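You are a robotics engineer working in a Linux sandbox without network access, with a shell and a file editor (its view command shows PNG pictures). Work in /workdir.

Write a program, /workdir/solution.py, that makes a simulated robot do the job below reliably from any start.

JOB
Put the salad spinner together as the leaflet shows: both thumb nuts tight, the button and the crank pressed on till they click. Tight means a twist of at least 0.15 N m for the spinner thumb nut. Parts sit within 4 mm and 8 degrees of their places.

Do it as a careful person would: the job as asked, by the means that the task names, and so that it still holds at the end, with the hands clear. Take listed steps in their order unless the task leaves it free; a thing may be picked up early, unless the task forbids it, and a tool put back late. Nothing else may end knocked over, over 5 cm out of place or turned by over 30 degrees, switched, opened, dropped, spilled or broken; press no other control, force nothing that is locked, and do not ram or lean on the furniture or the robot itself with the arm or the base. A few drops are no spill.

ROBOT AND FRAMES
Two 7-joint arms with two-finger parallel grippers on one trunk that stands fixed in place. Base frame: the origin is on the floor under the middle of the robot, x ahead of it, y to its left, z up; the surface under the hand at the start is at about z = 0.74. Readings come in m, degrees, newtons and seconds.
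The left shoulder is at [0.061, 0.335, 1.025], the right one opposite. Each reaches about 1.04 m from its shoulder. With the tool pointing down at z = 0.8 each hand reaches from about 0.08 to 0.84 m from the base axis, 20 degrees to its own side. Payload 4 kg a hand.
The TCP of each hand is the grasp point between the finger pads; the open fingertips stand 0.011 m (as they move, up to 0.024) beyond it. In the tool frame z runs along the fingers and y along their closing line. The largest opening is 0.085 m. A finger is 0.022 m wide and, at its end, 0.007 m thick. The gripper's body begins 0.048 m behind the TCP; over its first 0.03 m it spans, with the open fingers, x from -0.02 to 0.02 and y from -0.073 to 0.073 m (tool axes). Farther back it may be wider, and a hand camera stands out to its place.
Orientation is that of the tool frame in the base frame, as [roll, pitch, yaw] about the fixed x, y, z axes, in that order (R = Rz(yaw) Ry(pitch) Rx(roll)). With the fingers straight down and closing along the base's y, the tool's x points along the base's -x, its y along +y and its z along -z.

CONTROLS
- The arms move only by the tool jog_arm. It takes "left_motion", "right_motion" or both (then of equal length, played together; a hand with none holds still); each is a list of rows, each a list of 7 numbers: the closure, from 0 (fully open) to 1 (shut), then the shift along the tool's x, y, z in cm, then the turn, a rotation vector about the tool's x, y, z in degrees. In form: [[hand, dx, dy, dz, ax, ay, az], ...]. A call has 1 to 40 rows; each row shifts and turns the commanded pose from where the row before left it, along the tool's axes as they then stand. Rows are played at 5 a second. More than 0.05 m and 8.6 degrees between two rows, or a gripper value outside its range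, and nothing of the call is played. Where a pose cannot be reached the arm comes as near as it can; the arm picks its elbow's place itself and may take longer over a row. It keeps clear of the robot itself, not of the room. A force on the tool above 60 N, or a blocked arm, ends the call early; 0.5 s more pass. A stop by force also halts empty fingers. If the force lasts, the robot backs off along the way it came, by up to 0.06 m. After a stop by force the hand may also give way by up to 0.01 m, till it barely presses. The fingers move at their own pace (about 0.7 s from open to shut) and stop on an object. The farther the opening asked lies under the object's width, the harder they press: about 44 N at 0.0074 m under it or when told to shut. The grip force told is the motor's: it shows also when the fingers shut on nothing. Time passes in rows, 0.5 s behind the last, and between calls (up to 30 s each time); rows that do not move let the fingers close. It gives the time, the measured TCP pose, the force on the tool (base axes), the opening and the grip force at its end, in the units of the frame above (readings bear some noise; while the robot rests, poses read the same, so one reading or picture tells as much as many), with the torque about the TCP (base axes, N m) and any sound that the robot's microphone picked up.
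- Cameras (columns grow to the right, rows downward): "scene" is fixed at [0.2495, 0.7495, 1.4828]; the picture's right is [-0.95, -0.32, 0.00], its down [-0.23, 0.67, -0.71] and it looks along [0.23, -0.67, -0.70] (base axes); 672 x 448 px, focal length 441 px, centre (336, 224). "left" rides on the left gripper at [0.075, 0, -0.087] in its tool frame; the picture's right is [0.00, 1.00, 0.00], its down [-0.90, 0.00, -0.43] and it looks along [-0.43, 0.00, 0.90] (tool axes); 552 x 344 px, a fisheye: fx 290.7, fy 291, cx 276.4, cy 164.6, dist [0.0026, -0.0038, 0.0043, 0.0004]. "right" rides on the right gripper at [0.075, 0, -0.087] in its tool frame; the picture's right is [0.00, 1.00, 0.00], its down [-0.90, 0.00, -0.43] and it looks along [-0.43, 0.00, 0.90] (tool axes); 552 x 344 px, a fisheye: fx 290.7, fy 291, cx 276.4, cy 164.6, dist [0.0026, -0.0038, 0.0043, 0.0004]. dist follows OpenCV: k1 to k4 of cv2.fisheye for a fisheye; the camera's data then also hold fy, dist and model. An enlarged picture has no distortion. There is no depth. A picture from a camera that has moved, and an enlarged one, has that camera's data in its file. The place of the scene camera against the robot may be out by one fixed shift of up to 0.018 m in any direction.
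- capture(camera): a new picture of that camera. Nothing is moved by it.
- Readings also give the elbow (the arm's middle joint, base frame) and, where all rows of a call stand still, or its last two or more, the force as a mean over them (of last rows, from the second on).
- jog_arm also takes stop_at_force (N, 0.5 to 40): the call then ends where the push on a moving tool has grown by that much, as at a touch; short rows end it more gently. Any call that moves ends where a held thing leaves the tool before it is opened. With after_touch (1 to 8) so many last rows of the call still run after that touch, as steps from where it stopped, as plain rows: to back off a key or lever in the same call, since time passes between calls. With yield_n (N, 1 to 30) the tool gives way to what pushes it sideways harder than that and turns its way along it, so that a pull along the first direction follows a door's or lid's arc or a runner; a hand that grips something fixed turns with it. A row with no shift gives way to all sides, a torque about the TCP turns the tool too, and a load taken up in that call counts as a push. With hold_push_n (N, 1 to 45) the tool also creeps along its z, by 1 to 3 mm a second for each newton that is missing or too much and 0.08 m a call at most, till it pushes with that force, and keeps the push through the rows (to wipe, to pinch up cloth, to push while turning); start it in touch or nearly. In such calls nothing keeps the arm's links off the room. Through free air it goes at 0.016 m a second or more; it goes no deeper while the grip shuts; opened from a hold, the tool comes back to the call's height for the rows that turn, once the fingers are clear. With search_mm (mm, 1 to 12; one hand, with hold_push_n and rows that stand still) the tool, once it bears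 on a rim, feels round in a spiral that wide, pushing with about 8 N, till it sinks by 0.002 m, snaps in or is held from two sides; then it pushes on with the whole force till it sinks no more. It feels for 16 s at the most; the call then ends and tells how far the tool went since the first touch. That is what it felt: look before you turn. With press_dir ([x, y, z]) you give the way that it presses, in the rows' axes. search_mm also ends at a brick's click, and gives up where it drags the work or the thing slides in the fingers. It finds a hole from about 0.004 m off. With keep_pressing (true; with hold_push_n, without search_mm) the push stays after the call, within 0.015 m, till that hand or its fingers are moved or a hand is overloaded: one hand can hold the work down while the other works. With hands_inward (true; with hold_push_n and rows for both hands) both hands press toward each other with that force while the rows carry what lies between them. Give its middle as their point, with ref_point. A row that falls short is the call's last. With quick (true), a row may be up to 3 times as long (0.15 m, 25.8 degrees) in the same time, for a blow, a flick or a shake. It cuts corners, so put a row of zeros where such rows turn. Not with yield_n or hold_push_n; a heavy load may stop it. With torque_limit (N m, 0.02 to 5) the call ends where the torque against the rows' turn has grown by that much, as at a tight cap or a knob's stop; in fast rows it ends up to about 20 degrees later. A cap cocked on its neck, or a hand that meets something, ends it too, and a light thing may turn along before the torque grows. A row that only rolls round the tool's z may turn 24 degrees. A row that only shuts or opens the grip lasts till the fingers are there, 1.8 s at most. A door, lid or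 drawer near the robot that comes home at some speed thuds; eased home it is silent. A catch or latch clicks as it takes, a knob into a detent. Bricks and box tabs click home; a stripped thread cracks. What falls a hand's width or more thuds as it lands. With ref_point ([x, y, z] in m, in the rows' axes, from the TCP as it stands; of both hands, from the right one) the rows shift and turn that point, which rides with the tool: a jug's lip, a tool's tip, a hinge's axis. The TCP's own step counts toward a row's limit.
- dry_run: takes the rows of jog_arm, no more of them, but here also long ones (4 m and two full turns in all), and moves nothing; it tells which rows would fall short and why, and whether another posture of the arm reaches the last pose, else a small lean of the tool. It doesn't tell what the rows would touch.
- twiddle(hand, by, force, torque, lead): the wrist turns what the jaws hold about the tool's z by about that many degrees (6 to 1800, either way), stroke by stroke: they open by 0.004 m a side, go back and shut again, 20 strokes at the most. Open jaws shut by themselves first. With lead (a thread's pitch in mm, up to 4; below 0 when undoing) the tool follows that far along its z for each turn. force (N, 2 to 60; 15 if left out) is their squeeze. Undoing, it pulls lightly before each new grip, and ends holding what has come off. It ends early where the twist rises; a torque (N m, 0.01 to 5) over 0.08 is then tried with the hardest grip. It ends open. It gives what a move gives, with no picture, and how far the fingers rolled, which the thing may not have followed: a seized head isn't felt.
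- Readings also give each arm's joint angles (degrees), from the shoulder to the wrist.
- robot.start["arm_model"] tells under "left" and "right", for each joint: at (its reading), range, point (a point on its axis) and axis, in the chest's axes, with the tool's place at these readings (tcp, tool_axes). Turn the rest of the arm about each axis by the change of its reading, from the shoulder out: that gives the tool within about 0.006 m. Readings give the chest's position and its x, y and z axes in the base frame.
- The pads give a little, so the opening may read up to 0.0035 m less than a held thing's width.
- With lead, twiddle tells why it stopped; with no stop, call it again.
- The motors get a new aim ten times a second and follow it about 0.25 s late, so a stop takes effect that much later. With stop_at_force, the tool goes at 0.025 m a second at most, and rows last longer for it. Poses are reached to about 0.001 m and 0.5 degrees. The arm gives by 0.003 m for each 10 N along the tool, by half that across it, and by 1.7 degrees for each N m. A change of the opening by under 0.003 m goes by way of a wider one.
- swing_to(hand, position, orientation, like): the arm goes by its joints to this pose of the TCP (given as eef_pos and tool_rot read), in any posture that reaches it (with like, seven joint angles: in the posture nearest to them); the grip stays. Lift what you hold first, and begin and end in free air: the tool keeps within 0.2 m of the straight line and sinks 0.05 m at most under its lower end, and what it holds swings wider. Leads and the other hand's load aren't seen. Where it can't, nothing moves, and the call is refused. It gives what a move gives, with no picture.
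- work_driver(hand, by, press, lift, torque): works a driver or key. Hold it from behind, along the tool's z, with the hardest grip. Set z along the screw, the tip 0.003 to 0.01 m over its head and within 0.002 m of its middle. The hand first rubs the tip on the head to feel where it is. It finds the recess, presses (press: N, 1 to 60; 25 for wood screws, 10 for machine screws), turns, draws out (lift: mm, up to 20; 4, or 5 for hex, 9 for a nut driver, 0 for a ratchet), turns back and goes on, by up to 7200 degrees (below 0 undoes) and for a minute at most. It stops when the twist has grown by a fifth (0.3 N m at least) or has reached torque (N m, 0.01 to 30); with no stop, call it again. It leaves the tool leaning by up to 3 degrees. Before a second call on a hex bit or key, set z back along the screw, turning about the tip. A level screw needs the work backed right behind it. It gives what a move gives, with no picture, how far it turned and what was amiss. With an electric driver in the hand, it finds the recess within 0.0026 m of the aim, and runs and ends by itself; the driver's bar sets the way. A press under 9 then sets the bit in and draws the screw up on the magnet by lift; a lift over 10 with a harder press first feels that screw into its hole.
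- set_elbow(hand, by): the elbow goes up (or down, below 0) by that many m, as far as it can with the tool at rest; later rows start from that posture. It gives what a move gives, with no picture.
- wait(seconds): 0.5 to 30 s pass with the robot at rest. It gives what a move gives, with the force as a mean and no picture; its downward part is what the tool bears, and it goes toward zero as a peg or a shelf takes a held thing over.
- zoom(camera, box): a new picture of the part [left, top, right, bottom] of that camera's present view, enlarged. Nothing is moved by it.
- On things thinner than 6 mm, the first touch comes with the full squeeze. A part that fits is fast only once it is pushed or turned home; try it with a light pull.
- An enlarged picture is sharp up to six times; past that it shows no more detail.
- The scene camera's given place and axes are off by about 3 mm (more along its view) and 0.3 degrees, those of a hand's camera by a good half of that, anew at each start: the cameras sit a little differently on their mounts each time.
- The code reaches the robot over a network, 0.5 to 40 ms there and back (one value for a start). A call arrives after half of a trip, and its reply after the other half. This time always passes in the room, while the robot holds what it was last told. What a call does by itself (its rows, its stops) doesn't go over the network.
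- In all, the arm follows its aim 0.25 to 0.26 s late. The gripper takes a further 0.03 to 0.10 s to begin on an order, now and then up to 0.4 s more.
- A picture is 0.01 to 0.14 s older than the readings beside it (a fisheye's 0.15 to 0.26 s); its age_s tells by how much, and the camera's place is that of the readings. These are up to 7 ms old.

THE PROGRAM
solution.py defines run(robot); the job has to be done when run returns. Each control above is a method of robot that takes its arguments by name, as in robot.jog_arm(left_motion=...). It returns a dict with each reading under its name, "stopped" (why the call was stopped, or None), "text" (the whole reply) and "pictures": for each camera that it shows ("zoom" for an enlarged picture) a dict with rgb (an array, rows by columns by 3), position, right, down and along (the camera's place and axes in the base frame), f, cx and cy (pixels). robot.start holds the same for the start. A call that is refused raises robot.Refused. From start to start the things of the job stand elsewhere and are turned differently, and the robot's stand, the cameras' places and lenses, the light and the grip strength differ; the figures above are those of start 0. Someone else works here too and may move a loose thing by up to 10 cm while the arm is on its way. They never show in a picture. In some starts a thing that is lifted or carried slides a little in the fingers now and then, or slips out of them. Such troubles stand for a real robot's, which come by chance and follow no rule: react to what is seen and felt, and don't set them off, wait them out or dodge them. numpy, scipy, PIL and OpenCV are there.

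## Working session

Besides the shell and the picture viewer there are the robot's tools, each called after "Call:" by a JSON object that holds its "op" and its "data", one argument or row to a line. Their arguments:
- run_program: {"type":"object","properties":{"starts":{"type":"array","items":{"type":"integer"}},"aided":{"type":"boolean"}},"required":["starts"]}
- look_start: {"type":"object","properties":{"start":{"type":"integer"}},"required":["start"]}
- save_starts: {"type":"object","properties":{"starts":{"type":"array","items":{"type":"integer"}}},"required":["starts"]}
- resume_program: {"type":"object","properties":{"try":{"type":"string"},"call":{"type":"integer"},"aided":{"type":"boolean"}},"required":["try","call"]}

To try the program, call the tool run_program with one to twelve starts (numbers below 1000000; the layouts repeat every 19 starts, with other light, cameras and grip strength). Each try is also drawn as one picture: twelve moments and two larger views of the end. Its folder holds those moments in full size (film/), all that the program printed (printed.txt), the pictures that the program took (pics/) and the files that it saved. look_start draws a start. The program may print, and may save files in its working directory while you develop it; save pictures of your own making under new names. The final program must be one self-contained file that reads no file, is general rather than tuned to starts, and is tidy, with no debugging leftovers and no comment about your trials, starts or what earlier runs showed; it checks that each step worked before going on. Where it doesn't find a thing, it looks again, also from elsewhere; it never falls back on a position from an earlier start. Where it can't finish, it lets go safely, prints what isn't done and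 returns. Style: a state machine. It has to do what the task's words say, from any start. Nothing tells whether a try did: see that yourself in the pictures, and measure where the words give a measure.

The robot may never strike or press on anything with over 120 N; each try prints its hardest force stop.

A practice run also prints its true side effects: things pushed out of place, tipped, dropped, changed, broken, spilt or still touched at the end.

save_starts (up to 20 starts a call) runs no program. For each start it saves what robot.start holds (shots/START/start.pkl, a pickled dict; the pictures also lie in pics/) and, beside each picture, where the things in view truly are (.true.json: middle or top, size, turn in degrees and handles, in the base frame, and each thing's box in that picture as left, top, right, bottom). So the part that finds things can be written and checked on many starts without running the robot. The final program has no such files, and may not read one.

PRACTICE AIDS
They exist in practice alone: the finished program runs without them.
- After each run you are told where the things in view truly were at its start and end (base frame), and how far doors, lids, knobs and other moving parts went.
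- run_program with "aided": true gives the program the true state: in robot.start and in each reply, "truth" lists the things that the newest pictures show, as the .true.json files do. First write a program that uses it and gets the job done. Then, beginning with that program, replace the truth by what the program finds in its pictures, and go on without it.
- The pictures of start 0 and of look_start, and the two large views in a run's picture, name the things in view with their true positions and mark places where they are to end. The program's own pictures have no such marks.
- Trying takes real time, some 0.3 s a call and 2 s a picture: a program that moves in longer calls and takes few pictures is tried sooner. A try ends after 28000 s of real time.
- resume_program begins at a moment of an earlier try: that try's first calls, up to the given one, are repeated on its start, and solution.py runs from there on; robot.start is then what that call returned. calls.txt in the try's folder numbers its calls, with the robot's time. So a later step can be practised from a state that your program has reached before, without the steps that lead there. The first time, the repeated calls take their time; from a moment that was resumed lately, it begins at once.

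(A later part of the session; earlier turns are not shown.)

```bash
cd /workdir/dev; cat p4_arm.py p5_plan.py
```

```text
# ---------------------------------------------------------------- the arms

class Trouble(Exception):
    """A step did not work out; the text says how."""


def lean_and_yaw(R):
    lean = rotvec(swing(-UP, R[:, 2]))
    return lean, heading(-(rot(-lean) @ R)[:, 0])


def backed(T, by):
    """A pose of the hand drawn back along its fingers."""
    return shifted(T, -by * T[:3, 2])


def between(A, B, share):
    turn = rotvec(A[:3, :3].T @ B[:3, :3])
    return frame(A[:3, :3] @ rot(turn * share), A[:3, 3] + (B[:3, 3] - A[:3, 3]) * share)


def straight(A, B, step):
    """Poses from A to B, close enough to be the rows of a move."""
    turn = np.degrees(np.linalg.norm(rotvec(A[:3, :3].T @ B[:3, :3])))
    count = int(np.ceil(max(np.linalg.norm(B[:3, 3] - A[:3, 3]) / step, turn / 8.2, 1e-6)))
    return [between(A, B, k / count) for k in range(1, count + 1)]


class Arm:
    """An arm with its hand and camera. T is the tool's pose as read, aim the pose that it is told to keep."""
    OPEN = 0.085

    def __init__(self, robot, side):
        self.robot, self.side = robot, side
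        model = robot.start['arm_model'][side]
        joints = np.array(model['point']) @ np.array(robot.start['chest axes']) + robot.start['chest position']
        self.shoulder, self.outward = joints[1], np.sign(joints[1, 1])
        self.upper, self.fore = np.linalg.norm(joints[3] - joints[1]), np.linalg.norm(joints[5] - joints[3])
        self.wrist = np.linalg.norm(np.array(model['tcp']) - model['point'][5])
        self.roll_sign = np.sign(np.dot(model['axis'][6], model['tool_axes'][2]))
        self.snaps = 0
        self.read(robot.start)
        self.aim, self.closure, self.at_rest = self.T, 0.0, True
        self.lens = robot.start['pictures'][side]
        self.mount, self.correction = inv(self.T) @ told_place(self.lens), np.eye(4)

    def read(self, reply):
        key = self.side + '_'
        R = Rotation.from_euler('xyz', reply[key + 'tool_rot'], degrees=True).as_matrix()
        self.T, self.gap = frame(R, reply[key + 'eef_pos']), reply[key + 'finger_gap']
        self.force, self.moment = np.array(reply[key + 'force']), np.array(reply[key + 'moment'])
        self.winding = 180 - self.roll_sign * reply[key + 'joint angles'][6]
        self.snaps += 'snap' in reply['text']
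        return reply

    def bearing(self, T):
        return heading(T[:3, 3] - self.wrist * T[:3, 2] - self.shoulder)

    def posture(self, T):
        """With the elbow at its highest: the wrist's distance, its bend, the last joint's winding (0 to 360)
        and the forearm's roll."""
        z = T[:3, 2]
        out = T[:3, 3] - self.wrist * z - self.shoulder
        d = np.linalg.norm(out)
        hinge = unit(np.cross(UP, out))
        a = (self.upper ** 2 - self.fore ** 2 + d * d) / (2 * d)
        elbow = out / d * a + np.cross(out / d, hinge) * np.sqrt(max(self.upper ** 2 - a * a, 0))
        fore = unit(out - elbow)
        m = unit(np.cross(fore, z))
        winding = -np.degrees(np.arctan2(np.cross(m, T[:3, 1]) @ z, m @ T[:3, 1])) % 360
        return d, angle(fore, z), winding, angle(m, hinge)

    def effort(self, T):
        """The cost of a pose: next to nothing for an easy one, about 15 at the limit of a joint."""
        d, bend, winding, roll = self.posture(T)
        elbow_out = (180 - winding) * self.outward
        strain = max(0, (0.31 - d) / 0.052, (d - self.upper - self.fore + 0.09) / 0.075, (bend - 90) / 22,
                     (35 - bend) / 22, (elbow_out - 80) / 55, (-elbow_out - 95) / 60, (roll - 80) / 40)
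        return 5 * strain ** 2 + 10 * strain ** 6 + 0.003 * abs(winding - 180)

    def way_to(self, B):
        """A straight way to a pose that turns the hand the way round that its last joint allows."""
        A = self.aim
        (lean_a, yaw_a), (lean_b, yaw_b) = lean_and_yaw(A[:3, :3]), lean_and_yaw(B[:3, :3])
        likely = self.posture(B)[2] - self.winding + wrap(self.bearing(B) - self.bearing(A))
        turn = likely + wrap(yaw_b - yaw_a - likely)
        d = B[:3, 3] - A[:3, 3]
        sweep = np.hypot(turn, np.degrees(np.linalg.norm(lean_b - lean_a)))
        count = int(np.ceil(max(np.linalg.norm(d) / 0.038, sweep / 7.5, 1e-6)))
        return [frame(rot(lean_a + (lean_b - lean_a) * s) @ tool_down(yaw_a + turn * s), A[:3, 3] + d * s)
                for s in np.arange(count + 1) / count]

    def play(self, poses, **options):
        """Moves through the poses. Tells whether the move was stopped on the way."""
        for first in range(0, len(poses), 40):
            rows, last = [], self.aim
            for T in poses[first:first + 40]:
                step = inv(last) @ T
                rows.append([self.closure, *map(float, np.r_[step[:3, 3] * 100, np.degrees(rotvec(step[:3, :3]))])])
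                last = T
            reply = self.read(self.robot.jog_arm(**{self.side + '_motion': rows}, **options))
            self.at_rest = False
            if reply['stopped'] or 'out of reach' in reply['text'] or np.abs(self.T - last)[:3, 3].max() > 0.01:
                self.aim = self.T
                return True
            self.aim = last
        return False

    def follow(self, poses, **options):
        """Moves through free air, and takes up half of what the arm is off at the end."""
        if self.play(poses, **options):
            raise Trouble(f'the {self.side} arm was stopped on its way')
        self.aim = between(self.aim, self.T, 0.5)

    def move(self, T, step=0.03, **options):
        self.follow(straight(self.aim, T, step), **options)

    def feel(self, T, force=5.0, step=MM):
        """Moves slowly toward a pose. Tells whether it met something."""
        met = self.play(straight(self.aim, T, step), stop_at_force=force)
        self.aim = between(self.aim, self.T, 0.5)
        return met

    def twist(self, degrees, per_row, lead=0.0, **options):
        """Rolls the hand about its fingers, going `lead` ahead for each turn. Tells whether it was stopped."""
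        count = int(np.ceil(abs(degrees) / per_row))
        turns = np.arange(1, count + 1) * degrees / count
        return self.play([self.aim @ frame(about(UP, a), UP * lead * a / 360) for a in turns], **options)

    def open_with_next_move(self, gap):
        self.closure = float(np.clip(1 - gap / self.OPEN, 0, 1))

    def set_gap(self, gap):
        self.open_with_next_move(gap)
        self.play([self.aim])

    def rest(self):
        if not self.at_rest:
            self.read(self.robot.wait(seconds=0.5))
            self.at_rest = True

    def raise_elbow(self):
        self.read(self.robot.set_elbow(hand=self.side, by=0.3))
        self.at_rest = False

    def camera(self, T):
        return Camera(self.lens, T @ self.mount @ self.correction)

    def look(self, P=None, size=0.0):
        """A view of the hand's camera: the whole of it, or enlarged to show `size` around the point P."""
        self.rest()
        if P is None:
            picture = self.robot.capture(camera=self.side)['pictures'][self.side]
        else:
            camera = self.camera(self.T)
            extent = np.array([camera.width, camera.height])
            half = int(np.clip(size / 2 * camera.scale(P), 46, camera.height // 2 - 1))
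            u, v = (int(x) for x in np.clip(camera.project(P), half, extent - half))
            picture = self.robot.zoom(camera=self.side, box=[u - half, v - half, u + half, v + half])['pictures']['zoom']
        view = View(picture, self.correction)
        view.cover(finger_blocks(self.gap), self.T)
        return view


# ---------------------------------------------------------------- the things on the table

class Thing:
    """Something on the table: its shape, its pose (None till it is found) and the attitudes of failed grasps."""

    def __init__(self, shape, T=None):
        self.shape, self.T = shape, T
        self.measured, self.failed = False, []

    @property
    def centre(self):
        return self.shape.centre(self.T)


def penalty(distance, margin):
    """The cost of coming near something: 0 outside the margin, 18 at a touch."""
    closeness = max(1 - np.min(distance / margin, initial=1.0), 0)
    return 3 * closeness ** 2 + 60 * max(closeness - 0.75, 0)


class Obstacles:
    """What the hand has to keep clear of: some things, and the room to the right of y = right and beyond x = far."""

    def __init__(self, things, right=-9.0, far=9.0):
        self.things, self.right, self.far = [thing for thing in things if thing.T is not None], right, far
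        corners = [apply(thing.T, thing.shape.corners) for thing in self.things]
        self.boxes = [(P.min(0) - 0.025, P.max(0) + 0.025) for P in corners]
        self.columns = [(thing.centre[:2], np.hypot(*(P - thing.centre).T[:2]).max(), P[:, 2].max())
                        for thing, P in zip(self.things, corners)]

    def crowding(self, P, margin):
        """The cost for some points of the hand to be where they are."""
        height = P[:, 2] - TABLE
        beyond = max(self.right - P[:, 1].min(), np.max((P[:, 0] - self.far - 0.2 * height) * (height < 0.28)), 0)
        cost = penalty(height, margin) + 100 * beyond
        low, high = P.min(0), P.max(0)
        for thing, (a, b) in zip(self.things, self.boxes):
            if (low < b).all() and (a < high).all():
                near = ((a < P) & (P < b)).all(1)
                Q = apply(inv(thing.T), P[near])
                cost += sum(penalty(solid.distance(Q), margin[near]) for solid in thing.shape.solids if len(Q))
        return cost

    def cost(self, hand, width, gap):
        """The cost for the hand to be somewhere and to work its fingers between two openings."""
        skin, margin = hand_skin(width, gap)
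        return self.crowding(apply(hand, skin), margin)

    def lift(self, P):
        """How far some points have to be raised to pass over everything."""
        needed = TABLE + 0.026 - P[:, 2].min()
        for middle, radius, top in self.columns:
            over = np.linalg.norm(P[:, :2] - middle, axis=1) < radius + 0.025
            needed = max(needed, top - P[over, 2].min(initial=9.0))
        return needed + 0.016

    def hidden(self, P, eyes, radius):
        """For each eye, how much the things block its sight of a ball (0: not at all)."""
        lines = P + unit(eyes - P)[:, None] * np.arange(radius + 0.004, 0.16, 0.003)[:, None]
        blocked = np.zeros(len(eyes))
        for thing in self.things:
            if 0.03 < thing.shape.size < 0.3 and span(thing.centre, P) < 0.2:
                Q = apply(inv(thing.T), lines.reshape(-1, 3))
                nearest = np.min([solid.distance(Q).reshape(len(eyes), -1).min(1) for solid in thing.shape.solids], 0)
                blocked += np.clip(1 - nearest / radius, 0, 1)
        return blocked


# ---------------------------------------------------------------- planning

HOPELESS = 22.0


def looking_pose(x, y, z, lean=0, yaw=180):
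    """The hand pointing down and, by `lean`, toward its camera's side."""
    return frame(about(UP, yaw) @ about([0, 1, 0], lean) @ DOWN, [x, y, z])


def aimed(arm, T, P, pixel):
    """T shifted sideways so that the point P shows at a pixel of the hand's camera."""
    return shifted(T, P - arm.camera(T).on_level(pixel, P[2]))


def vantage_pair(arm, P, size, obstacles, z):
    """Two easy poses at the height z from which the hand's camera sees a thing from different sides."""
    poses = []
    for lean in (0, 18):
        T = looking_pose(0, 0, z, lean)
        camera = arm.camera(T)
        half = min(max(size / 2 * camera.f[0] / (camera.eye[2] - P[2]), 46), 120)
        poses += [aimed(arm, T, P, (camera.c[0] + u, v)) for u in (-150, -75, 0, 75, 150) for v in (60, 120, 175)
                  if half <= v <= max(250 - half, 120)]
    eyes = np.array([arm.camera(T).eye for T in poses])
    costs = 12 * obstacles.hidden(P, eyes, min(size / 2, 0.02))
    for k, T in enumerate(poses):
        costs[k] += (4 * arm.effort(T) + 0.3 * abs(angle(eyes[k] - P, UP) - 20) + 0.1 * angle(T[:3, 2], -UP)
                     + 900 * max(0, obstacles.right + 0.105 - T[1, 3]) + 60 * max(0, arm.outward * (P[1] - T[1, 3]) - 0.1))
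    pairs = itertools.permutations(range(len(poses)), 2)
    a, b = min(pairs, key=lambda pair: costs[pair[0]] + costs[pair[1]] + 15 * span(poses[pair[0]][:, 3], arm.T[:, 3])
               + abs(angle(eyes[pair[0]] - P, eyes[pair[1]] - P) - 33))
    return poses[a], poses[b]


class Grasp(NamedTuple):
    """How a part is held: the tool's pose in the part's frame, and the openings (m) to hold it and to reach for it."""
    hand: np.ndarray
    handle: Handle
    width: float
    gap: float

    @property
    def release(self):
        return self.width + 0.008

    def centred(self, held):
        """The part's pose in the tool's frame, as the closing fingers leave it."""
        pivot = apply(held, np.r_[self.handle.at, (self.handle.low + self.handle.high) / 2] * MM)
        if self.handle.flat:
            turn = swing(held[:3, 1], [0, np.sign(held[1, 1]), 0])
        else:
            turn = swing(held[:3, 2], unit(held[:3, 2] * [1, 0, 1]))
        return moved(held, pivot, np.r_[0, -pivot[1], 0, rotvec(turn)])


@functools.lru_cache(None)
def holds(handle, lean):
    """Ways to lay the pads on a handle, closing along its y, with the fingers leaning against it: (cost, tool pose)."""
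    middle, reach = (handle.low + handle.high) / 2, reach_of_tips(handle.width * MM)
    axis = np.outer(np.arange(handle.low + 0.25, handle.high, 0.5), UP) * MM
    R, found = about([0, 1, 0], lean) @ DOWN, []
    for aside, deeper in itertools.product((0, -4, 4, -7, 7), (0, -2, 2, -4, 4, 6)):
        hand = frame(R, UP * middle * MM + R @ [aside * MM, 0, (middle - handle.tips + deeper) * MM - reach])
        x, _, z = apply(inv(hand), axis).T
        length = 0.5 * np.sum((np.abs(x) < 0.0105) & (z < reach))
        share = length / (handle.high - handle.tips)
        if length > 4.5 and share > 0.4:
            found.append((0.12 * abs(aside) + 0.2 * abs(deeper) + 3 * max(0, 1 - share), hand))
    return found


def ways_to_hold(arm, thing, leans, steepest):
    """The ways for an arm to reach for a thing: (cost, handle, lean, turn about the handle in the part's frame)."""
    for rank, handle in enumerate(thing.shape.handles):
        for turn in range(0, 360, 180 if handle.flat else 10):
            around = frame(about(UP, turn), np.r_[handle.at, 0] * MM)
            for lean in leans:
                if holds(handle, lean):
                    hand = thing.T @ around @ holds(handle, lean)[0][1]
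                    slant = angle(hand[:3, 2], -UP)
                    if slant <= steepest:
                        tried = sum(np.linalg.norm(rotvec(hand[:3, :3].T @ R)) < 0.5 for R in thing.failed)
                        yield rank + 0.012 * slant + 3 * tried + arm.effort(hand), handle, lean, around


def cost_of_taking(thing, hand, handle, obstacles):
    """The cost of closing the fingers on a thing at a pose in its frame, and the grasp with the best opening."""
    width, best = handle.width * MM, (np.inf, None)
    inside = np.array([np.r_[handle.at, (handle.low + handle.high) / 2] * MM])
    for extra, cost in ((0.014, 0.0), (0.008, 0.8)):
        if cost < best[0]:
            shut, opened = (apply(hand, hand_skin(gap, gap)[0]) for gap in (width, width + extra))
            for solid in thing.shape.solids:
                P = opened if solid.distance(inside)[0] < 0 else np.vstack([shut, opened])
                cost += penalty(solid.distance(P), 1.5 * MM)
            cost += obstacles.cost(thing.T @ hand, width, width + extra)
            best = min(best, (cost, Grasp(hand, handle, width, width + extra)), key=lambda pair: pair[0])
    return best


def cheapest(options, further_cost):
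    """Of (cost, option) pairs, the one with the least total; further_cost(option, budget) gives (cost, result)."""
    least, best = HOPELESS, None
    for cost, option in sorted(options, key=lambda pair: pair[0]):
        if cost >= least:
            break
        more, result = further_cost(option, least - cost)
        if cost + more < least:
            least, best = cost + more, result
    return least, best


def plan_seating(arm, shape, hand, width, seat, obstacles):
    """The cost of setting a held part into its seat, and its pose there: a round part may have any turn."""
    poses = [seat @ frame(about(UP, turn)) for turn in (range(0, 360, 10) if shape.round else [0])]
    return cheapest([(arm.effort(T @ hand), T) for T in poses],
                    lambda T, _: (obstacles.cost(T @ hand, width, width + 0.008), T))


def plan_fitting(arm, thing, seat, obstacles):
    """A grasp with which a thing can be taken from where it is and set into its seat; None where there is none."""
    options, seatings = [], {}
    for cost, handle, lean, around in ways_to_hold(arm, thing, range(-30, 31, 10), 50):
        if handle is thing.shape.handles[0]:
            options += [(cost + 0.05 * abs(lean) + more, (handle, lean, k, around))
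                        for k, (more, _) in enumerate(holds(handle, lean))]

    def further_cost(option, budget):
        handle, lean, k, around = option
        hand = around @ holds(handle, lean)[k][1]
        key = (lean, k, 0 if thing.shape.round else heading(around[:, 0]))
        if key in seatings and seatings[key] >= budget:
            return budget, None
        cost, grasp = cost_of_taking(thing, hand, handle, obstacles)
        if cost < budget and key not in seatings:
            seatings[key] = plan_seating(arm, thing.shape, hand, grasp.width, seat, obstacles)[0]
        return cost + seatings.get(key, 0), grasp

    return cheapest(options, further_cost)[1]


def resting_attitudes(thing, closing):
    """How a thing may be put down so that it is easier to take next time: (cost, rotation) pairs."""
    if thing.shape is CRANK:
        better, halfway = [(0, CRANK_AT_REST)], [about([1, 0, 0], a) for a in (-90, 90)]
    elif thing.shape.size > 0.1:
        better, halfway = [(0, np.eye(3))], []
    else:
        better = [(cost, about(closing, a * s)) for cost, a in ((0, 0), (2.5, 12), (7, 24)) for s in (-1, 1)]
        halfway = [about(closing, a) for a in (-95, 95)]
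    return better + [(8, R) for R in halfway if tilt(thing.T) > 108]


def plan_turning(arm, thing, obstacles):
    """A grasp with which a thing can be put down in a better attitude, and that attitude; None where there is none."""
    options, floor = [], Obstacles([])
    for cost, handle, lean, around in ways_to_hold(arm, thing, range(-180, 180, 8), 68):
        if abs((thing.T @ around)[2, 1]) < 0.3:
            for extra, R in resting_attitudes(thing, around[:3, 1]):
                slant = angle(R @ around[:3, :3] @ holds(handle, lean)[0][1][:3, 2], -UP)
                options += [(cost + extra + more + 0.012 * slant, (handle, around @ hand, R))
                            for more, hand in holds(handle, lean) if slant <= 68]

    def further_cost(option, budget):
        handle, hand, R = option
        down = frame(R, [0.4, 0, TABLE - thing.shape.lowest(frame(R))])
        cost = floor.cost(down @ hand, handle.width * MM, handle.width * MM + 0.008)
        more, grasp = cost_of_taking(thing, hand, handle, obstacles) if cost < budget else (0, None)
        return cost + more, (grasp, R)

    return cheapest(options, further_cost)[1]


def plan_putting_down(arm, shape, hand, width, R, spots, obstacles, natural_yaw):
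    """A pose for a held part with the attitude R (and any yaw) at one of some (cost, point) spots."""
    margin = np.full(len(shape.corners), 0.02)
    standing = Obstacles([thing for thing in obstacles.things if thing.shape is not BOARD])
    options = []
    for yaw in range(0, 360, 20):
        turned = about(UP, yaw) @ R
        offset = np.r_[(turned @ shape.middle)[:2], shape.lowest(frame(turned))]
        awkward = 0 if shape.round else 0.03 * max(0, abs(wrap(yaw - natural_yaw)) - 30)
        for cost, P in spots:
            T = frame(turned, P - offset)
            options.append((cost + awkward + 0.004 * abs(wrap(heading((T @ hand)[:, 0]) - heading(arm.T[:, 0]))), T))

    def further_cost(T, budget):
        cost = arm.effort(T @ hand)
        if cost < budget:
            corners = apply(T, shape.corners)
            cost += standing.crowding(np.maximum(corners, [-9, -9, TABLE + 0.021]), margin)
            cost += obstacles.cost(T @ hand, width, width + 0.008) if cost < budget else 0
        return cost, T

    return cheapest(options, further_cost)[1]
```

```bash
cd /workdir/dev; cat p6_job.py
```

```text
# ---------------------------------------------------------------- the job

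LID_YAW = -90
LOOKING_HEIGHT = 1.04
SWEEP = {'left': (0.38, 0.13), 'right': (-0.34, -0.1)}
PECKS = np.vstack([np.zeros((2, 3)), circle(1.3 * MM, 0, count=6), circle(2.6 * MM, 0, count=10)])
PITCH = 1 * MM
TIGHT = 0.24
TROUBLES_PER_STEP = 8
STATES_PER_STEP = 90


class Cell:
    """The two arms and what is known of the table, with the moves and looks that the job is made of."""

    def __init__(self, robot):
        self.left, self.right = self.arms = Arm(robot, 'left'), Arm(robot, 'right')
        self.arm = self.left
        self.bowl, self.parts, self.boards = Thing(BOWL), [Thing(step.shape) for step in STEPS], []
        self.room = [-0.42, 0.6]
        self.done = 0
        self.spinner = self.seat = None
        self.grasp = self.held = None

    @property
    def step(self):
        return STEPS[self.done]

    @property
    def part(self):
        return self.parts[self.done]

    def obstacles(self, without=None):
        return Obstacles([thing for thing in [self.bowl] + self.parts + self.boards if thing is not without], *self.room)

    def place(self, thing, T):
        """Notes where a thing is; there is room for the hand around it."""
        thing.T = T
        self.room = [min(self.room[0], thing.centre[1] - 0.085), max(self.room[1], thing.centre[0] + 0.085)]

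    def place_spinner(self, T):
        self.spinner = self.bowl.T = T
        for step, part in zip(STEPS[:self.done], self.parts):
            part.T = step.pose(T)

    # moving about

    def travel(self, arm, T):
        """Takes a hand to a pose, over whatever stands in the way; the last bit down is felt for."""
        loaded = arm is self.arm and self.held is not None
        obstacles = self.obstacles(self.part if loaded else None)
        gap = round(arm.gap, 2)
        points = hand_skin(gap, gap)[0][::3]
        if loaded:
            points = np.vstack([points, apply(self.held, self.part.shape.corners)])
        way = arm.way_to(T)
        lowest = [P[2, 3] + obstacles.lift(apply(P, points)) for P in way]
        way = [shifted(P, UP * max(0, max(lowest[max(k - 1, 0):k + 2]) - P[2, 3])) for k, P in enumerate(way)]
        if way[0][2, 3] > arm.aim[2, 3] + MM:
            arm.move(way[0])
        arm.follow([P for A, B in zip([arm.aim] + way[1:], way[1:]) for P in straight(A, B, 0.046)])
        if way[-1][2, 3] > T[2, 3] + MM:
            arm.move(T, 0.005, stop_at_force=7)

    def park(self, arm):
        y = SWEEP[arm.side][0] if self.spinner is None else self.spinner[1, 3] + 0.36 * arm.outward
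        T = looking_pose(0.36, y, 1.06)
        if np.abs(arm.T - T).max() > 0.03:
            self.travel(arm, T)
            arm.raise_elbow()

    def employ(self, arm):
        """Lets an arm take over. Each has its own small errors, so it has to look at the spinner for itself."""
        if arm is not self.arm:
            self.park(self.arm)
            self.arm, self.seat = arm, None

    def arm_for(self, P):
        offside = P[1] - self.spinner[1, 3]
        return self.arm if abs(offside) < 0.03 else self.left if offside > 0 else self.right

    def let_go(self, arm, gap):
        """Opens the fingers a little and draws them out."""
        arm.set_gap(gap)
        arm.move(backed(arm.aim, 0.035), 0.012)

    # looking

    def look_from(self, T, targets=((None, 0),)):
        """Views of (point, size) targets from a pose; by default one whole view."""
        self.travel(self.arm, T)
        if self.arm.closure:
            self.arm.set_gap(Arm.OPEN)
        return [self.arm.look(P, size) for P, size in targets]

    def look_from_two_sides(self, P, size, targets, in_the_way):
        """For each target, a pair of views."""
        pair = vantage_pair(self.arm, P, size, Obstacles(in_the_way, *self.room), LOOKING_HEIGHT)
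        return [list(views) for views in zip(*(self.look_from(T, targets) for T in pair))]

    def sweep(self, arm, ahead=0.0):
        """Whole views of one arm's half of the table."""
        self.employ(arm)
        outer, inner = SWEEP[arm.side]
        stations = [(0.46, outer, 0), (0.61, outer, 15), (0.61, inner, 15), (0.46, inner, 0)]
        return [self.look_from(looking_pose(x + ahead, y, 1.06, lean))[0] for x, y, lean in stations]

    def calibrate(self, views):
        """Calibrates the working arm's camera on the disc or the lid, and corrects some earlier views of it."""
        arm = self.arm
        found = [Thing(shape, T) for shape in (DISC, LID) for _, T in sightings(shape, views, lambda P: False)[:1]]
        for thing in sorted(found, key=lambda thing: span(thing.centre, arm.shoulder))[:1]:
            P, close = thing.centre, []
            for winding, leans in ((115, (20, 8, 0)), (180, (-8,)), (245, (20, 8, 0))):
                yaw = heading(P - arm.shoulder) + winding
                poses = [aimed(arm, looking_pose(0, 0, 1.03, lean, yaw), P, (arm.lens['cx'], 115)) for lean in leans]
                close += self.look_from(min(poses, key=lambda T: max(arm.effort(T), 1.5)), [(P, 0.22)])
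            correction = calibration(thing.shape, thing.T, close)
            if correction is not None:
                arm.correction = correction
        for view in views:
            view.T = view.told @ arm.correction

    def map_boards(self, views):
        """The two boards under the parts, and the pegs that stand on one of them."""
        poses = [refine(BOARD, T, views, (6, 4, 3, 2), slack((5, 5, 1), (0.01, 0.01, 2)))
                 for score, T in spots_by_edges(BOARD, views, TABLE, 2) if score > 0.25]
        self.boards = [Thing(BOARD, T) for T in poses]
        turned = [T @ frame(about(UP, yaw)) for T in poses for yaw in (0, 180)]
        if turned:
            self.boards.append(Thing(PEGS, max(turned, key=lambda T: agreement(PEGS, T, views, 1.0)[0])))

    def leads(self, shape, views, known, top=TABLE + 0.06):
        """Likely poses of a shape in some whole views, away from the things that are known."""
        def taken(P):
            aloft = P[2] > TABLE + 0.06 and shape.size < 0.1 and span(P, self.spinner[:, 3]) > 0.09
            return aloft or any(span(P, thing.centre) < (0.013 if shape.size < 0.1 else 0.05) for thing in known
                                if thing.shape.colour == shape.colour and (thing.shape.size < 0.1) == (shape.size < 0.1))
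        return [T for _, T in sightings(shape, views, taken, top)]

    def examine(self, thing):
        """Measures a loose thing, and any small ones close by it. Tells whether it is where it was thought to be."""
        things = [thing] + [other for other in self.parts[self.done + 1:] if other.T is not None and not other.measured
                            and other.shape.size < 0.1 and span(other.centre, thing.centre) < 0.07]
        targets = [(each.centre, each.shape.size * (1.15 if each.shape.size > 0.1 else 1.6)) for each in things]
        for each, views in zip(things, self.look_from_two_sides(*targets[0], targets, self.obstacles(thing).things)):
            quality, T = measure(each.shape, each.T, views)
            rival = measure(LOOKALIKES[each.shape], each.T, views)[0] if each.shape in LOOKALIKES else 0
            each.measured = quality > max(rival, 0.54 if each.shape.size < 0.1 else 0.42)
            if each.measured:
                self.place(each, T)
        return thing.measured

    def view_spinner(self):
        P = self.spinner[:3, 3] + UP * (0.11 if self.done > 2 else 0.065)
        return self.look_from_two_sides(P, 0.22, [(P, 0.22)], [])[0]

    def spinner_model(self, views, count):
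        """The shape that the spinner is measured by after so many steps, and its height; tells the views what hides it."""
        screens = [Thing(step.shape, step.pose(self.spinner)) for step in STEPS[:count]]
        shapes = [thing.shape for thing in screens]
        if self.held is not None:
            screens.append(Thing(self.part.shape, self.arm.T @ self.held))
        for view in views:
            view.screens = screens
        shape = COVERED_LID if COVER in shapes else BARE_LID if LID in shapes else BOWL
        return shape, UP * (0 if shape is BOWL else LID_HEIGHT * MM)

    def gauge_spinner(self, views, count):
        """Measures where the spinner stands, taking it to have so many parts. Tells whether the views bear that out."""
        shape, rise = self.spinner_model(views, count)
        prior, reaches = slack((5, 5, 1), (0.01, 0.01, 5)), (2.5, 2, 1.3, 0.8, 0.5)
        spread = np.vstack([np.zeros(3), circle(4 * MM, 0, count=6), circle(8 * MM, 0, count=10)])
        quality, T = best_fit(shape, [shifted(self.spinner, rise + by) for by in spread], views, prior, reaches)
        if not shape.round:
            turned = sorted((T @ frame(about(UP, a)) for a in range(-60, 61, 2)),
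                            key=lambda S: -agreement(shape, S, views, 0.8)[0])
            quality, T = best_fit(shape, [T] + turned[:3], views, prior, reaches)
        if quality > 0.45:
            self.place_spinner(shifted(T, -rise))
            self.spinner_model(views, count)
        return quality > 0.45

    def relocate_spinner(self):
        """Looks for the spinner around its last place; gives close views of it, or none."""
        before, lidded = self.spinner, any(step.shape is LID for step in STEPS[:self.done])
        P = before[:3, 3] + UP * 0.1
        views = self.look_from_two_sides(P, 0.25, [(None, 0)], [])[0]
        for _, T in sightings(LID if lidded else BOWL, views, lambda Q: span(P, Q) > 0.15, TABLE + 0.125)[:2]:
            self.place_spinner(frame(before[:3, :3], np.r_[T[:2, 3], before[2, 3]]))
            views = self.view_spinner()
            if self.gauge_spinner(views, self.done):
                return views
        self.place_spinner(before)
        return []

    def gauge_seat(self, views):
        """Works out where the next part goes, allowing for the play of what it goes on."""
        self.seat = self.step.pose(self.spinner)
        if self.step.onto and views:
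            shape, place = self.step.onto
            T, top = self.spinner @ frame(p=np.array(place) * MM), UP * shape.height
            quality, S = best_fit(shape, [T], views, slack((1, 1, 0.4), (0.8, 0.8, 0.01)), (1.5, 1, 0.7, 0.5))
            if quality > 0.4:
                self.seat = shifted(self.seat, (apply(S, top) - apply(T, top)) * [1, 1, 0])

    def gauge_held(self):
        """Measures how the part sits in the fingers. Tells whether it has slid."""
        arm, shape = self.arm, self.part.shape
        arm.rest()
        T, axes = arm.T @ self.held, arm.T[:3, :3]
        pads = backed(arm.T, 0.006 - reach_of_tips(arm.gap))[:3, 3]
        views = [arm.look(shape.centre(T) if shape.size < 0.1 else pads, shape.size * 1.5)]
        quality, T = best_fit(shape, [T], views, slack((1, 0.3, 0.6), (0.5, 1.5, 1.5), axes), (1.5, 1, 0.7, 0.5))
        slides = [moved(T, pads, np.r_[axes @ [x * MM, 0, z * MM], axes[:, 1] * np.radians(pitch)])
                  for x in (0, -3, 3) for z in (-3, 0, 2.5, 5, 8, 11) for pitch in (0, -10, 10)]
        slid, S = best_fit(shape, slides, views, slack((3, 0.3, 2), (0.5, 6, 3), axes))
        self.held = inv(arm.T) @ (S if slid > quality + 0.1 else T)
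        return slid > quality + 0.1

    def keep_hold(self):
        """Raises Trouble where the part has left the fingers."""
        if abs(self.arm.gap - self.grasp.width) > 0.004:
            self.part.T, self.part.measured, self.held = self.arm.T @ self.held, False, None
            raise Trouble(f'the {self.part.shape.name} slipped out of the fingers')


class Job(Cell):
    """The state machine. Each state is a method that returns the next one, or None at the end."""

    def __init__(self, robot):
        super().__init__(robot)
        self.refusal, self.attitude = robot.Refused, None
        self.begin_step()

    def begin_step(self):
        self.troubles, self.states = [], 0
        self.searches, self.untried, self.rejected = 0, [], []
        self.fast, self.snaps = False, self.left.snaps + self.right.snaps

    def run(self):
        state = self.survey
        while state:
            self.states += 1
            if len(self.troubles) > TROUBLES_PER_STEP or self.states > STATES_PER_STEP:
                state = self.give_up
            try:
                state = state()
            except (Trouble, self.refusal) as trouble:
                self.troubles.append(str(trouble))
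                state = self.recover

    def survey(self):
        """Looks over the table, calibrates the cameras and notes where everything is."""
        views = []
        for arm in (self.right, self.left):
            self.park(arm)
        for arm in (self.right, self.left):
            own = self.sweep(arm, -0.03 * (len(self.troubles) % 3))
            self.calibrate(own)
            views += own
        self.map_boards(views)
        bowls = sightings(BOWL, views, lambda P: False)
        if not bowls:
            raise Trouble('the bowl was not found')
        self.place_spinner(frame(about(UP, LID_YAW), bowls[0][1][:3, 3]))
        known = [self.bowl]
        for part in sorted(self.parts, key=lambda part: -part.shape.size):
            for T in self.leads(part.shape, views, known)[:1]:
                self.place(part, T)
                known.append(part)
        return self.prepare

    def prepare(self):
        """Picks the arm for the next part, and lets it measure the part's seat."""
        if self.part.T is None:
            return self.search
        self.employ(self.arm_for(self.part.centre))
        if self.seat is None:
            views = self.view_spinner()
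            if not self.gauge_spinner(views, self.done):
                views = self.relocate_spinner()
            self.gauge_seat(views)
        return self.find

    def find(self):
        """Measures the part where it was last seen, and decides how to take it."""
        if not self.examine(self.part):
            self.rejected.append(Thing(self.part.shape, self.part.T))
            return self.search
        self.searches, self.untried, self.rejected = 0, [], []
        obstacles = self.obstacles(self.part)
        self.grasp, self.attitude = plan_fitting(self.arm, self.part, self.seat, obstacles), None
        if self.grasp is None:
            plan = plan_turning(self.arm, self.part, obstacles)
            if plan is None:
                raise Trouble(f'the {self.part.shape.name} cannot be reached where it is')
            self.grasp, self.attitude = plan
        return self.take

    def search(self):
        """Looks for a part that is not where it was: around there first, then all over the table."""
        part = self.part
        if not self.untried:
            if self.searches > 3:
                self.searches, self.rejected = 0, []
                raise Trouble(f'the {part.shape.name} was not found')
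            if self.searches == 0 and part.T is not None:
                P = np.r_[part.centre[:2], TABLE + 0.02]
                views = self.look_from_two_sides(P, 0.2, [(None, 0)], self.obstacles(part).things)[0]
            else:
                order = sorted(self.arms, key=lambda arm: arm is not self.arm)
                views = [view for arm in order for view in self.sweep(arm, (0, 0, -0.06, 0.04)[self.searches])]
            known = [self.bowl] + self.parts[:self.done] + [other for other in self.parts[self.done + 1:]
                                                            if other.measured or other.shape is part.shape]
            known = [thing for thing in known if thing.T is not None] + self.rejected * (self.searches > 0)
            self.untried = self.leads(part.shape, views, known, TABLE + 0.16)[:3]
            self.searches += 1
        if not self.untried:
            return self.search
        part.T = self.untried.pop(0)
        return self.prepare

    def take(self):
        """Has a last close look at the part, closes the fingers on it and lifts it."""
        arm, part, grasp = self.arm, self.part, self.grasp
        arm.open_with_next_move(grasp.gap)
        self.travel(arm, backed(part.T @ grasp.hand, 0.035))
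        handle = apply(part.T, np.r_[grasp.handle.at, grasp.handle.high] * MM)
        views = [arm.look(part.centre if part.shape.size < 0.1 else handle, part.shape.size * 1.5)]
        quality, T = best_fit(part.shape, [part.T], views, slack((1, 1, 0.5), (1.5, 1.5, 1.5)), (1.5, 1, 0.7, 0.5))
        if upside_down(part.shape, T, views):
            part.T = part.shape.flipped(T)
            raise Trouble(f'the {part.shape.name} lies the other way round')
        if quality > 0.3:
            part.T = T
        elif len(self.troubles) < 2:
            part.measured = False
            raise Trouble(f'the {part.shape.name} is no longer where it was')
        hand = part.T @ grasp.hand
        part.failed.append(hand[:3, :3])
        if arm.feel(backed(hand, 0.02), step=0.005) or arm.feel(hand, step=0.002):
            if (hand - arm.T)[:3, 3] @ hand[:3, 2] > 0.0025:
                raise Trouble(f'the fingers met something on their way to the {part.shape.name}')
            arm.move(backed(arm.aim, MM))
        arm.set_gap(0)
        if abs(arm.gap - grasp.width) > 0.003:
            raise Trouble(f'the fingers did not close well on the {part.shape.name}')
        part.failed.pop()
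        self.held = grasp.centred(inv(arm.T) @ part.T)
        arm.move(shifted(arm.aim, UP * 0.016), 0.004)
        self.keep_hold()
        return self.carry if self.attitude is None else self.put_down

    def put_down(self):
        """Sets the held part on a free spot, in an attitude from which it can be taken well."""
        arm, shape, hand = self.arm, self.part.shape, inv(self.held)
        spots = [(3, np.r_[self.part.centre[:2], max(shape.lowest(self.part.T), TABLE)])]
        for board in self.boards[:2]:
            grid = apply(board.T, np.array(list(itertools.product(range(-105, 106, 30), range(-105, 106, 30), [8]))) * MM)
            spots += [(8 * span(P, arm.T[:, 3]), P) for P in grid]
        R = resting_attitudes(self.part, hand[:3, 1])[0][1] if self.attitude is None else self.attitude
        T = plan_putting_down(arm, shape, hand, self.grasp.width, R, spots, self.obstacles(self.part),
                              heading(self.step.pose(self.spinner)[:, 0]))
        T = self.part.T if T is None else T
        self.travel(arm, shifted(T @ hand, UP * 0.018))
        self.keep_hold()
        arm.feel(shifted(T @ hand, UP * -0.008), 4)
        self.keep_hold()
        self.part.T, self.held = arm.T @ self.held, None
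        self.let_go(arm, self.grasp.release)
        return self.prepare

    def hover(self):
        """The hand's pose with the held part a little above its seat."""
        hand = inv(self.held)
        obstacles = self.obstacles(self.part)
        seat = plan_seating(self.arm, self.part.shape, hand, self.grasp.width, self.seat, obstacles)[1]
        if seat is None:
            raise Trouble(f'the {self.part.shape.name} sits badly in the fingers')
        return shifted(seat @ hand, UP * (self.step.entry + 18) * MM)

    def carry(self):
        self.travel(self.arm, self.hover())
        self.keep_hold()
        return self.fit

    def take_aim(self):
        """From above the seat, measures the part in the fingers and, where it leaves the sight free, the seat."""
        arm, shape = self.arm, self.part.shape
        self.keep_hold()
        if self.gauge_held():
            arm.move(self.hover(), 0.005, stop_at_force=7)
            self.gauge_held()
        if shape.size < 0.1:
            views = [arm.look(self.seat[:3, 3] + UP * self.step.entry * MM, 0.15)]
            model, rise = self.spinner_model(views, self.done)
            quality, T = best_fit(model, [shifted(self.spinner, rise)], views, slack((1.5, 1.5, 0.3), (0.01, 0.01, 1)))
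            if quality > 0.4:
                self.place_spinner(shifted(T, -rise))
                self.gauge_seat(views)

    def fit(self):
        """Lowers the part into its seat by touch; where it stands on something, tries again a little aside."""
        arm, step = self.arm, self.step
        legs = ((step.entry + 9, 3), (step.entry + 3, 2), (step.rest - 5, 1))
        for attempt, aside in enumerate(PECKS):
            if attempt in (0, 1, 8):
                self.take_aim()
            turn = swing((arm.aim @ self.held)[:3, 2], UP) @ (arm.aim @ self.held)[:3, :3]
            seat = frame(turn if step.shape.round else self.seat[:3, :3], self.seat[:3, 3] + aside)
            goal = seat @ inv(self.held)
            arm.move(frame(goal[:3, :3], np.r_[goal[:2, 3], max(arm.aim[2, 3], goal[2, 3] + legs[1][0] * MM)]), 0.004)
            met = any(arm.feel(shifted(goal, UP * height * MM), step=pace * MM) for height, pace in legs
                      if goal[2, 3] + height * MM < arm.aim[2, 3] - MM)
            self.keep_hold()
            above = (arm.T[2, 3] - goal[2, 3]) / MM
            if above < step.rest + 3.2:
                if not met:
                    arm.feel(shifted(arm.aim, UP * -0.005))
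                self.part.T, self.held = arm.T @ self.held, None
                self.let_go(arm, self.grasp.release)
                return self.check
            rise = step.entry + (18 if attempt + 1 in (1, 8) else 3)
            arm.move(shifted(arm.aim, UP * max(rise - above, 3) * MM), 0.004)
            if above > step.entry + 8:
                break
        raise Trouble(f'the {step.shape.name} does not go into its place')

    def check(self):
        """Looks whether the part sits in its place, and goes on to what is left to do."""
        step, part = self.step, self.part
        views = self.view_spinner()
        before = self.spinner
        if not (self.gauge_spinner(views, self.done + 1) and self.sits(views)):
            self.place_spinner(before)
            self.seat, part.measured = None, False
            if self.gauge_spinner(views, self.done):
                self.gauge_seat(views)
            return self.prepare
        self.fast |= step.finish == 'press' and self.left.snaps + self.right.snaps > self.snaps
        if step.finish and not self.fast:
            return self.screw if step.finish == 'screw' else self.press
        self.done += 1
        self.place_spinner(self.spinner)
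        self.begin_step()
        if self.done == len(STEPS):
            return self.finish
        self.gauge_seat(views)
        return self.prepare

    def sits(self, views):
        step, shape = self.step, self.step.shape
        seat = step.pose(self.spinner)
        starts = [shifted(seat, UP * height * MM) for height in {0, step.rest}]
        quality, T = best_fit(shape, starts, views, slack((1.5, 1.5, 3), (3, 3, 5)))
        high = (T - seat)[2, 3] / MM - (0 if self.fast else step.rest)
        if quality > 0.35 and span(T[:, 3], seat[:, 3]) < 0.003 and high < 3 and tilt(T) < 5:
            self.part.T = T
            return True
        return False

    def press(self):
        """Presses the part home with the shut fingertips."""
        arm, shape = self.arm, self.part.shape
        top = apply(self.part.T, UP * shape.bodies[0].high)
        poses = [frame(tool_down(yaw), top + UP * reach_of_tips(0)) for yaw in range(0, 360, 15)]
        obstacles = self.obstacles()
        T = min(poses, key=lambda T: arm.effort(T) + obstacles.cost(shifted(T, UP * 0.005), 0, 0))
        arm.open_with_next_move(0)
        self.travel(arm, shifted(T, UP * 0.02))
        arm.feel(shifted(T, UP * 0.004), step=0.003)
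        snaps = arm.snaps
        for force in (16, 28):
            if not self.fast:
                arm.feel(shifted(T, UP * -0.016), force)
                self.fast = arm.snaps > snaps
        arm.move(shifted(arm.aim, UP * 0.035), 0.012)
        if not self.fast:
            raise Trouble(f'the {shape.name} did not click')
        return self.check

    def hold_cover(self):
        """The right hand holds the cover by its end, from the side, so that the spinner cannot turn."""
        arm, R = self.right, self.spinner[:3, :3]
        z, y = R @ [-np.sin(np.radians(60)), 0, -0.5], R[:, 1]
        y = y * -np.sign(np.cross(y, z)[2])
        hand = backed(frame(np.c_[np.cross(y, z), y, z], apply(self.spinner, np.array([62, 0, 123]) * MM)), 0.02)
        arm.open_with_next_move(0.068)
        self.travel(arm, backed(hand, 0.045))
        if arm.feel(backed(hand, 0.02), step=0.005) or arm.feel(hand, step=0.003):
            raise Trouble('the right hand met something on its way to the cover')
        arm.set_gap(0)
        if abs(arm.gap - COVER.handles[0].width * MM) > 0.003:
            raise Trouble('the right hand did not get hold of the cover')

    def screw(self):
        """The left hand runs the nut down stroke by stroke and tightens it, while the right one holds the spinner."""
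        self.employ(self.left)
        arm, nut, gap = self.left, self.part, 0.031

        def hand():
            P = nut.T[:3, 3] + UP * (NUT.handles[0].tips * MM + reach_of_tips(0.025))
            return frame(tool_down(heading(P - arm.shoulder) + 262), P)

        arm.open_with_next_move(gap + 0.004)
        self.travel(arm, backed(hand(), 0.035))
        self.hold_cover()
        quality, T = best_fit(NUT, [shifted(levelled(NUT, nut.T), by) for by in PECKS[1:]], [arm.look(nut.centre, 0.05)],
                              slack((3, 3, 0.4), (0.01, 0.01, 0.01)))
        if quality < 0.3:
            raise Trouble('the thumb nut was not found on its stud')
        nut.T = T
        if arm.feel(backed(hand(), 0.015), step=0.004) or arm.feel(hand(), step=0.002):
            raise Trouble('the fingers met something on their way to the thumb nut')
        seat = self.step.pose(self.spinner)
        for _ in range(24):
            arm.set_gap(0)
            if abs(arm.gap - 0.025) > 0.003:
                raise Trouble('the fingers did not close well on the thumb nut')
            turns_left = (nut.T - seat)[2, 3] / PITCH
            turned = self.stroke(168, 21 if turns_left > 2 else 6)
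            if self.fast:
                break
            nut.T = shifted(nut.T, -UP * PITCH * turned / 360 * (turns_left > -1))
            arm.set_gap(gap)
            arm.twist(-turned, 21)
            arm.move(hand())
        self.let_go(arm, gap)
        self.let_go(self.right, 0.068)
        self.park(self.right)
        if not self.fast:
            raise Trouble('the thumb nut does not get tight')
        return self.check

    def stroke(self, degrees, pace):
        """Turns the gripped nut on, in small steps where it resists, till it is tight. Gives the angle turned."""
        arm, start = self.left, self.left.aim

        def turned():
            return np.degrees(rotvec(start[:3, :3].T @ arm.aim[:3, :3]))[2]

        while turned() < degrees - 3 and not self.fast and arm.twist(degrees - turned(), pace, PITCH, torque_limit=0.12):
            for count in range(30):
                arm.twist(1.5, 1.5)
                arm.rest()
                self.fast = arm.moment[2] > TIGHT
                if self.fast or turned() > degrees or (count > 3 and arm.moment[2] < 0.06):
                    break
        return turned()

    def recover(self):
        """After a trouble: gets the hands free, and looks how far the step has come."""
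        if self.held is not None:
            self.keep_hold()
            return self.put_down
        self.free_hands()
        if self.spinner is None or self.done == len(STEPS):
            return self.finish if self.done else self.survey
        near = self.part.T is not None and span(self.part.centre, self.spinner[:, 3]) < 0.1
        return self.check if near else self.prepare

    def free_hands(self):
        for arm in self.arms:
            if arm.T[2, 3] < 0.96:
                self.let_go(arm, arm.gap + 0.008 * (arm.closure == 1))
            if arm is not self.arm:
                self.park(arm)

    def finish(self):
        for arm in self.arms:
            self.park(arm)
        print('The salad spinner is put together.')

    def give_up(self):
        """Lets go safely and tells what is not done."""
        for move in [self.put_down] * (self.held is not None) + [self.free_hands, lambda: self.park(self.arm)]:
            try:
                move()
            except (Trouble, self.refusal):
                self.held = None
        print('Stopped:', '; '.join(dict.fromkeys(self.troubles)) or 'the part does not stay in its place')
        print('Not done:', ', '.join(step.shape.name for step in STEPS[self.done:]) or 'parking the hands')


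def run(robot):
    Job(robot).run()
```

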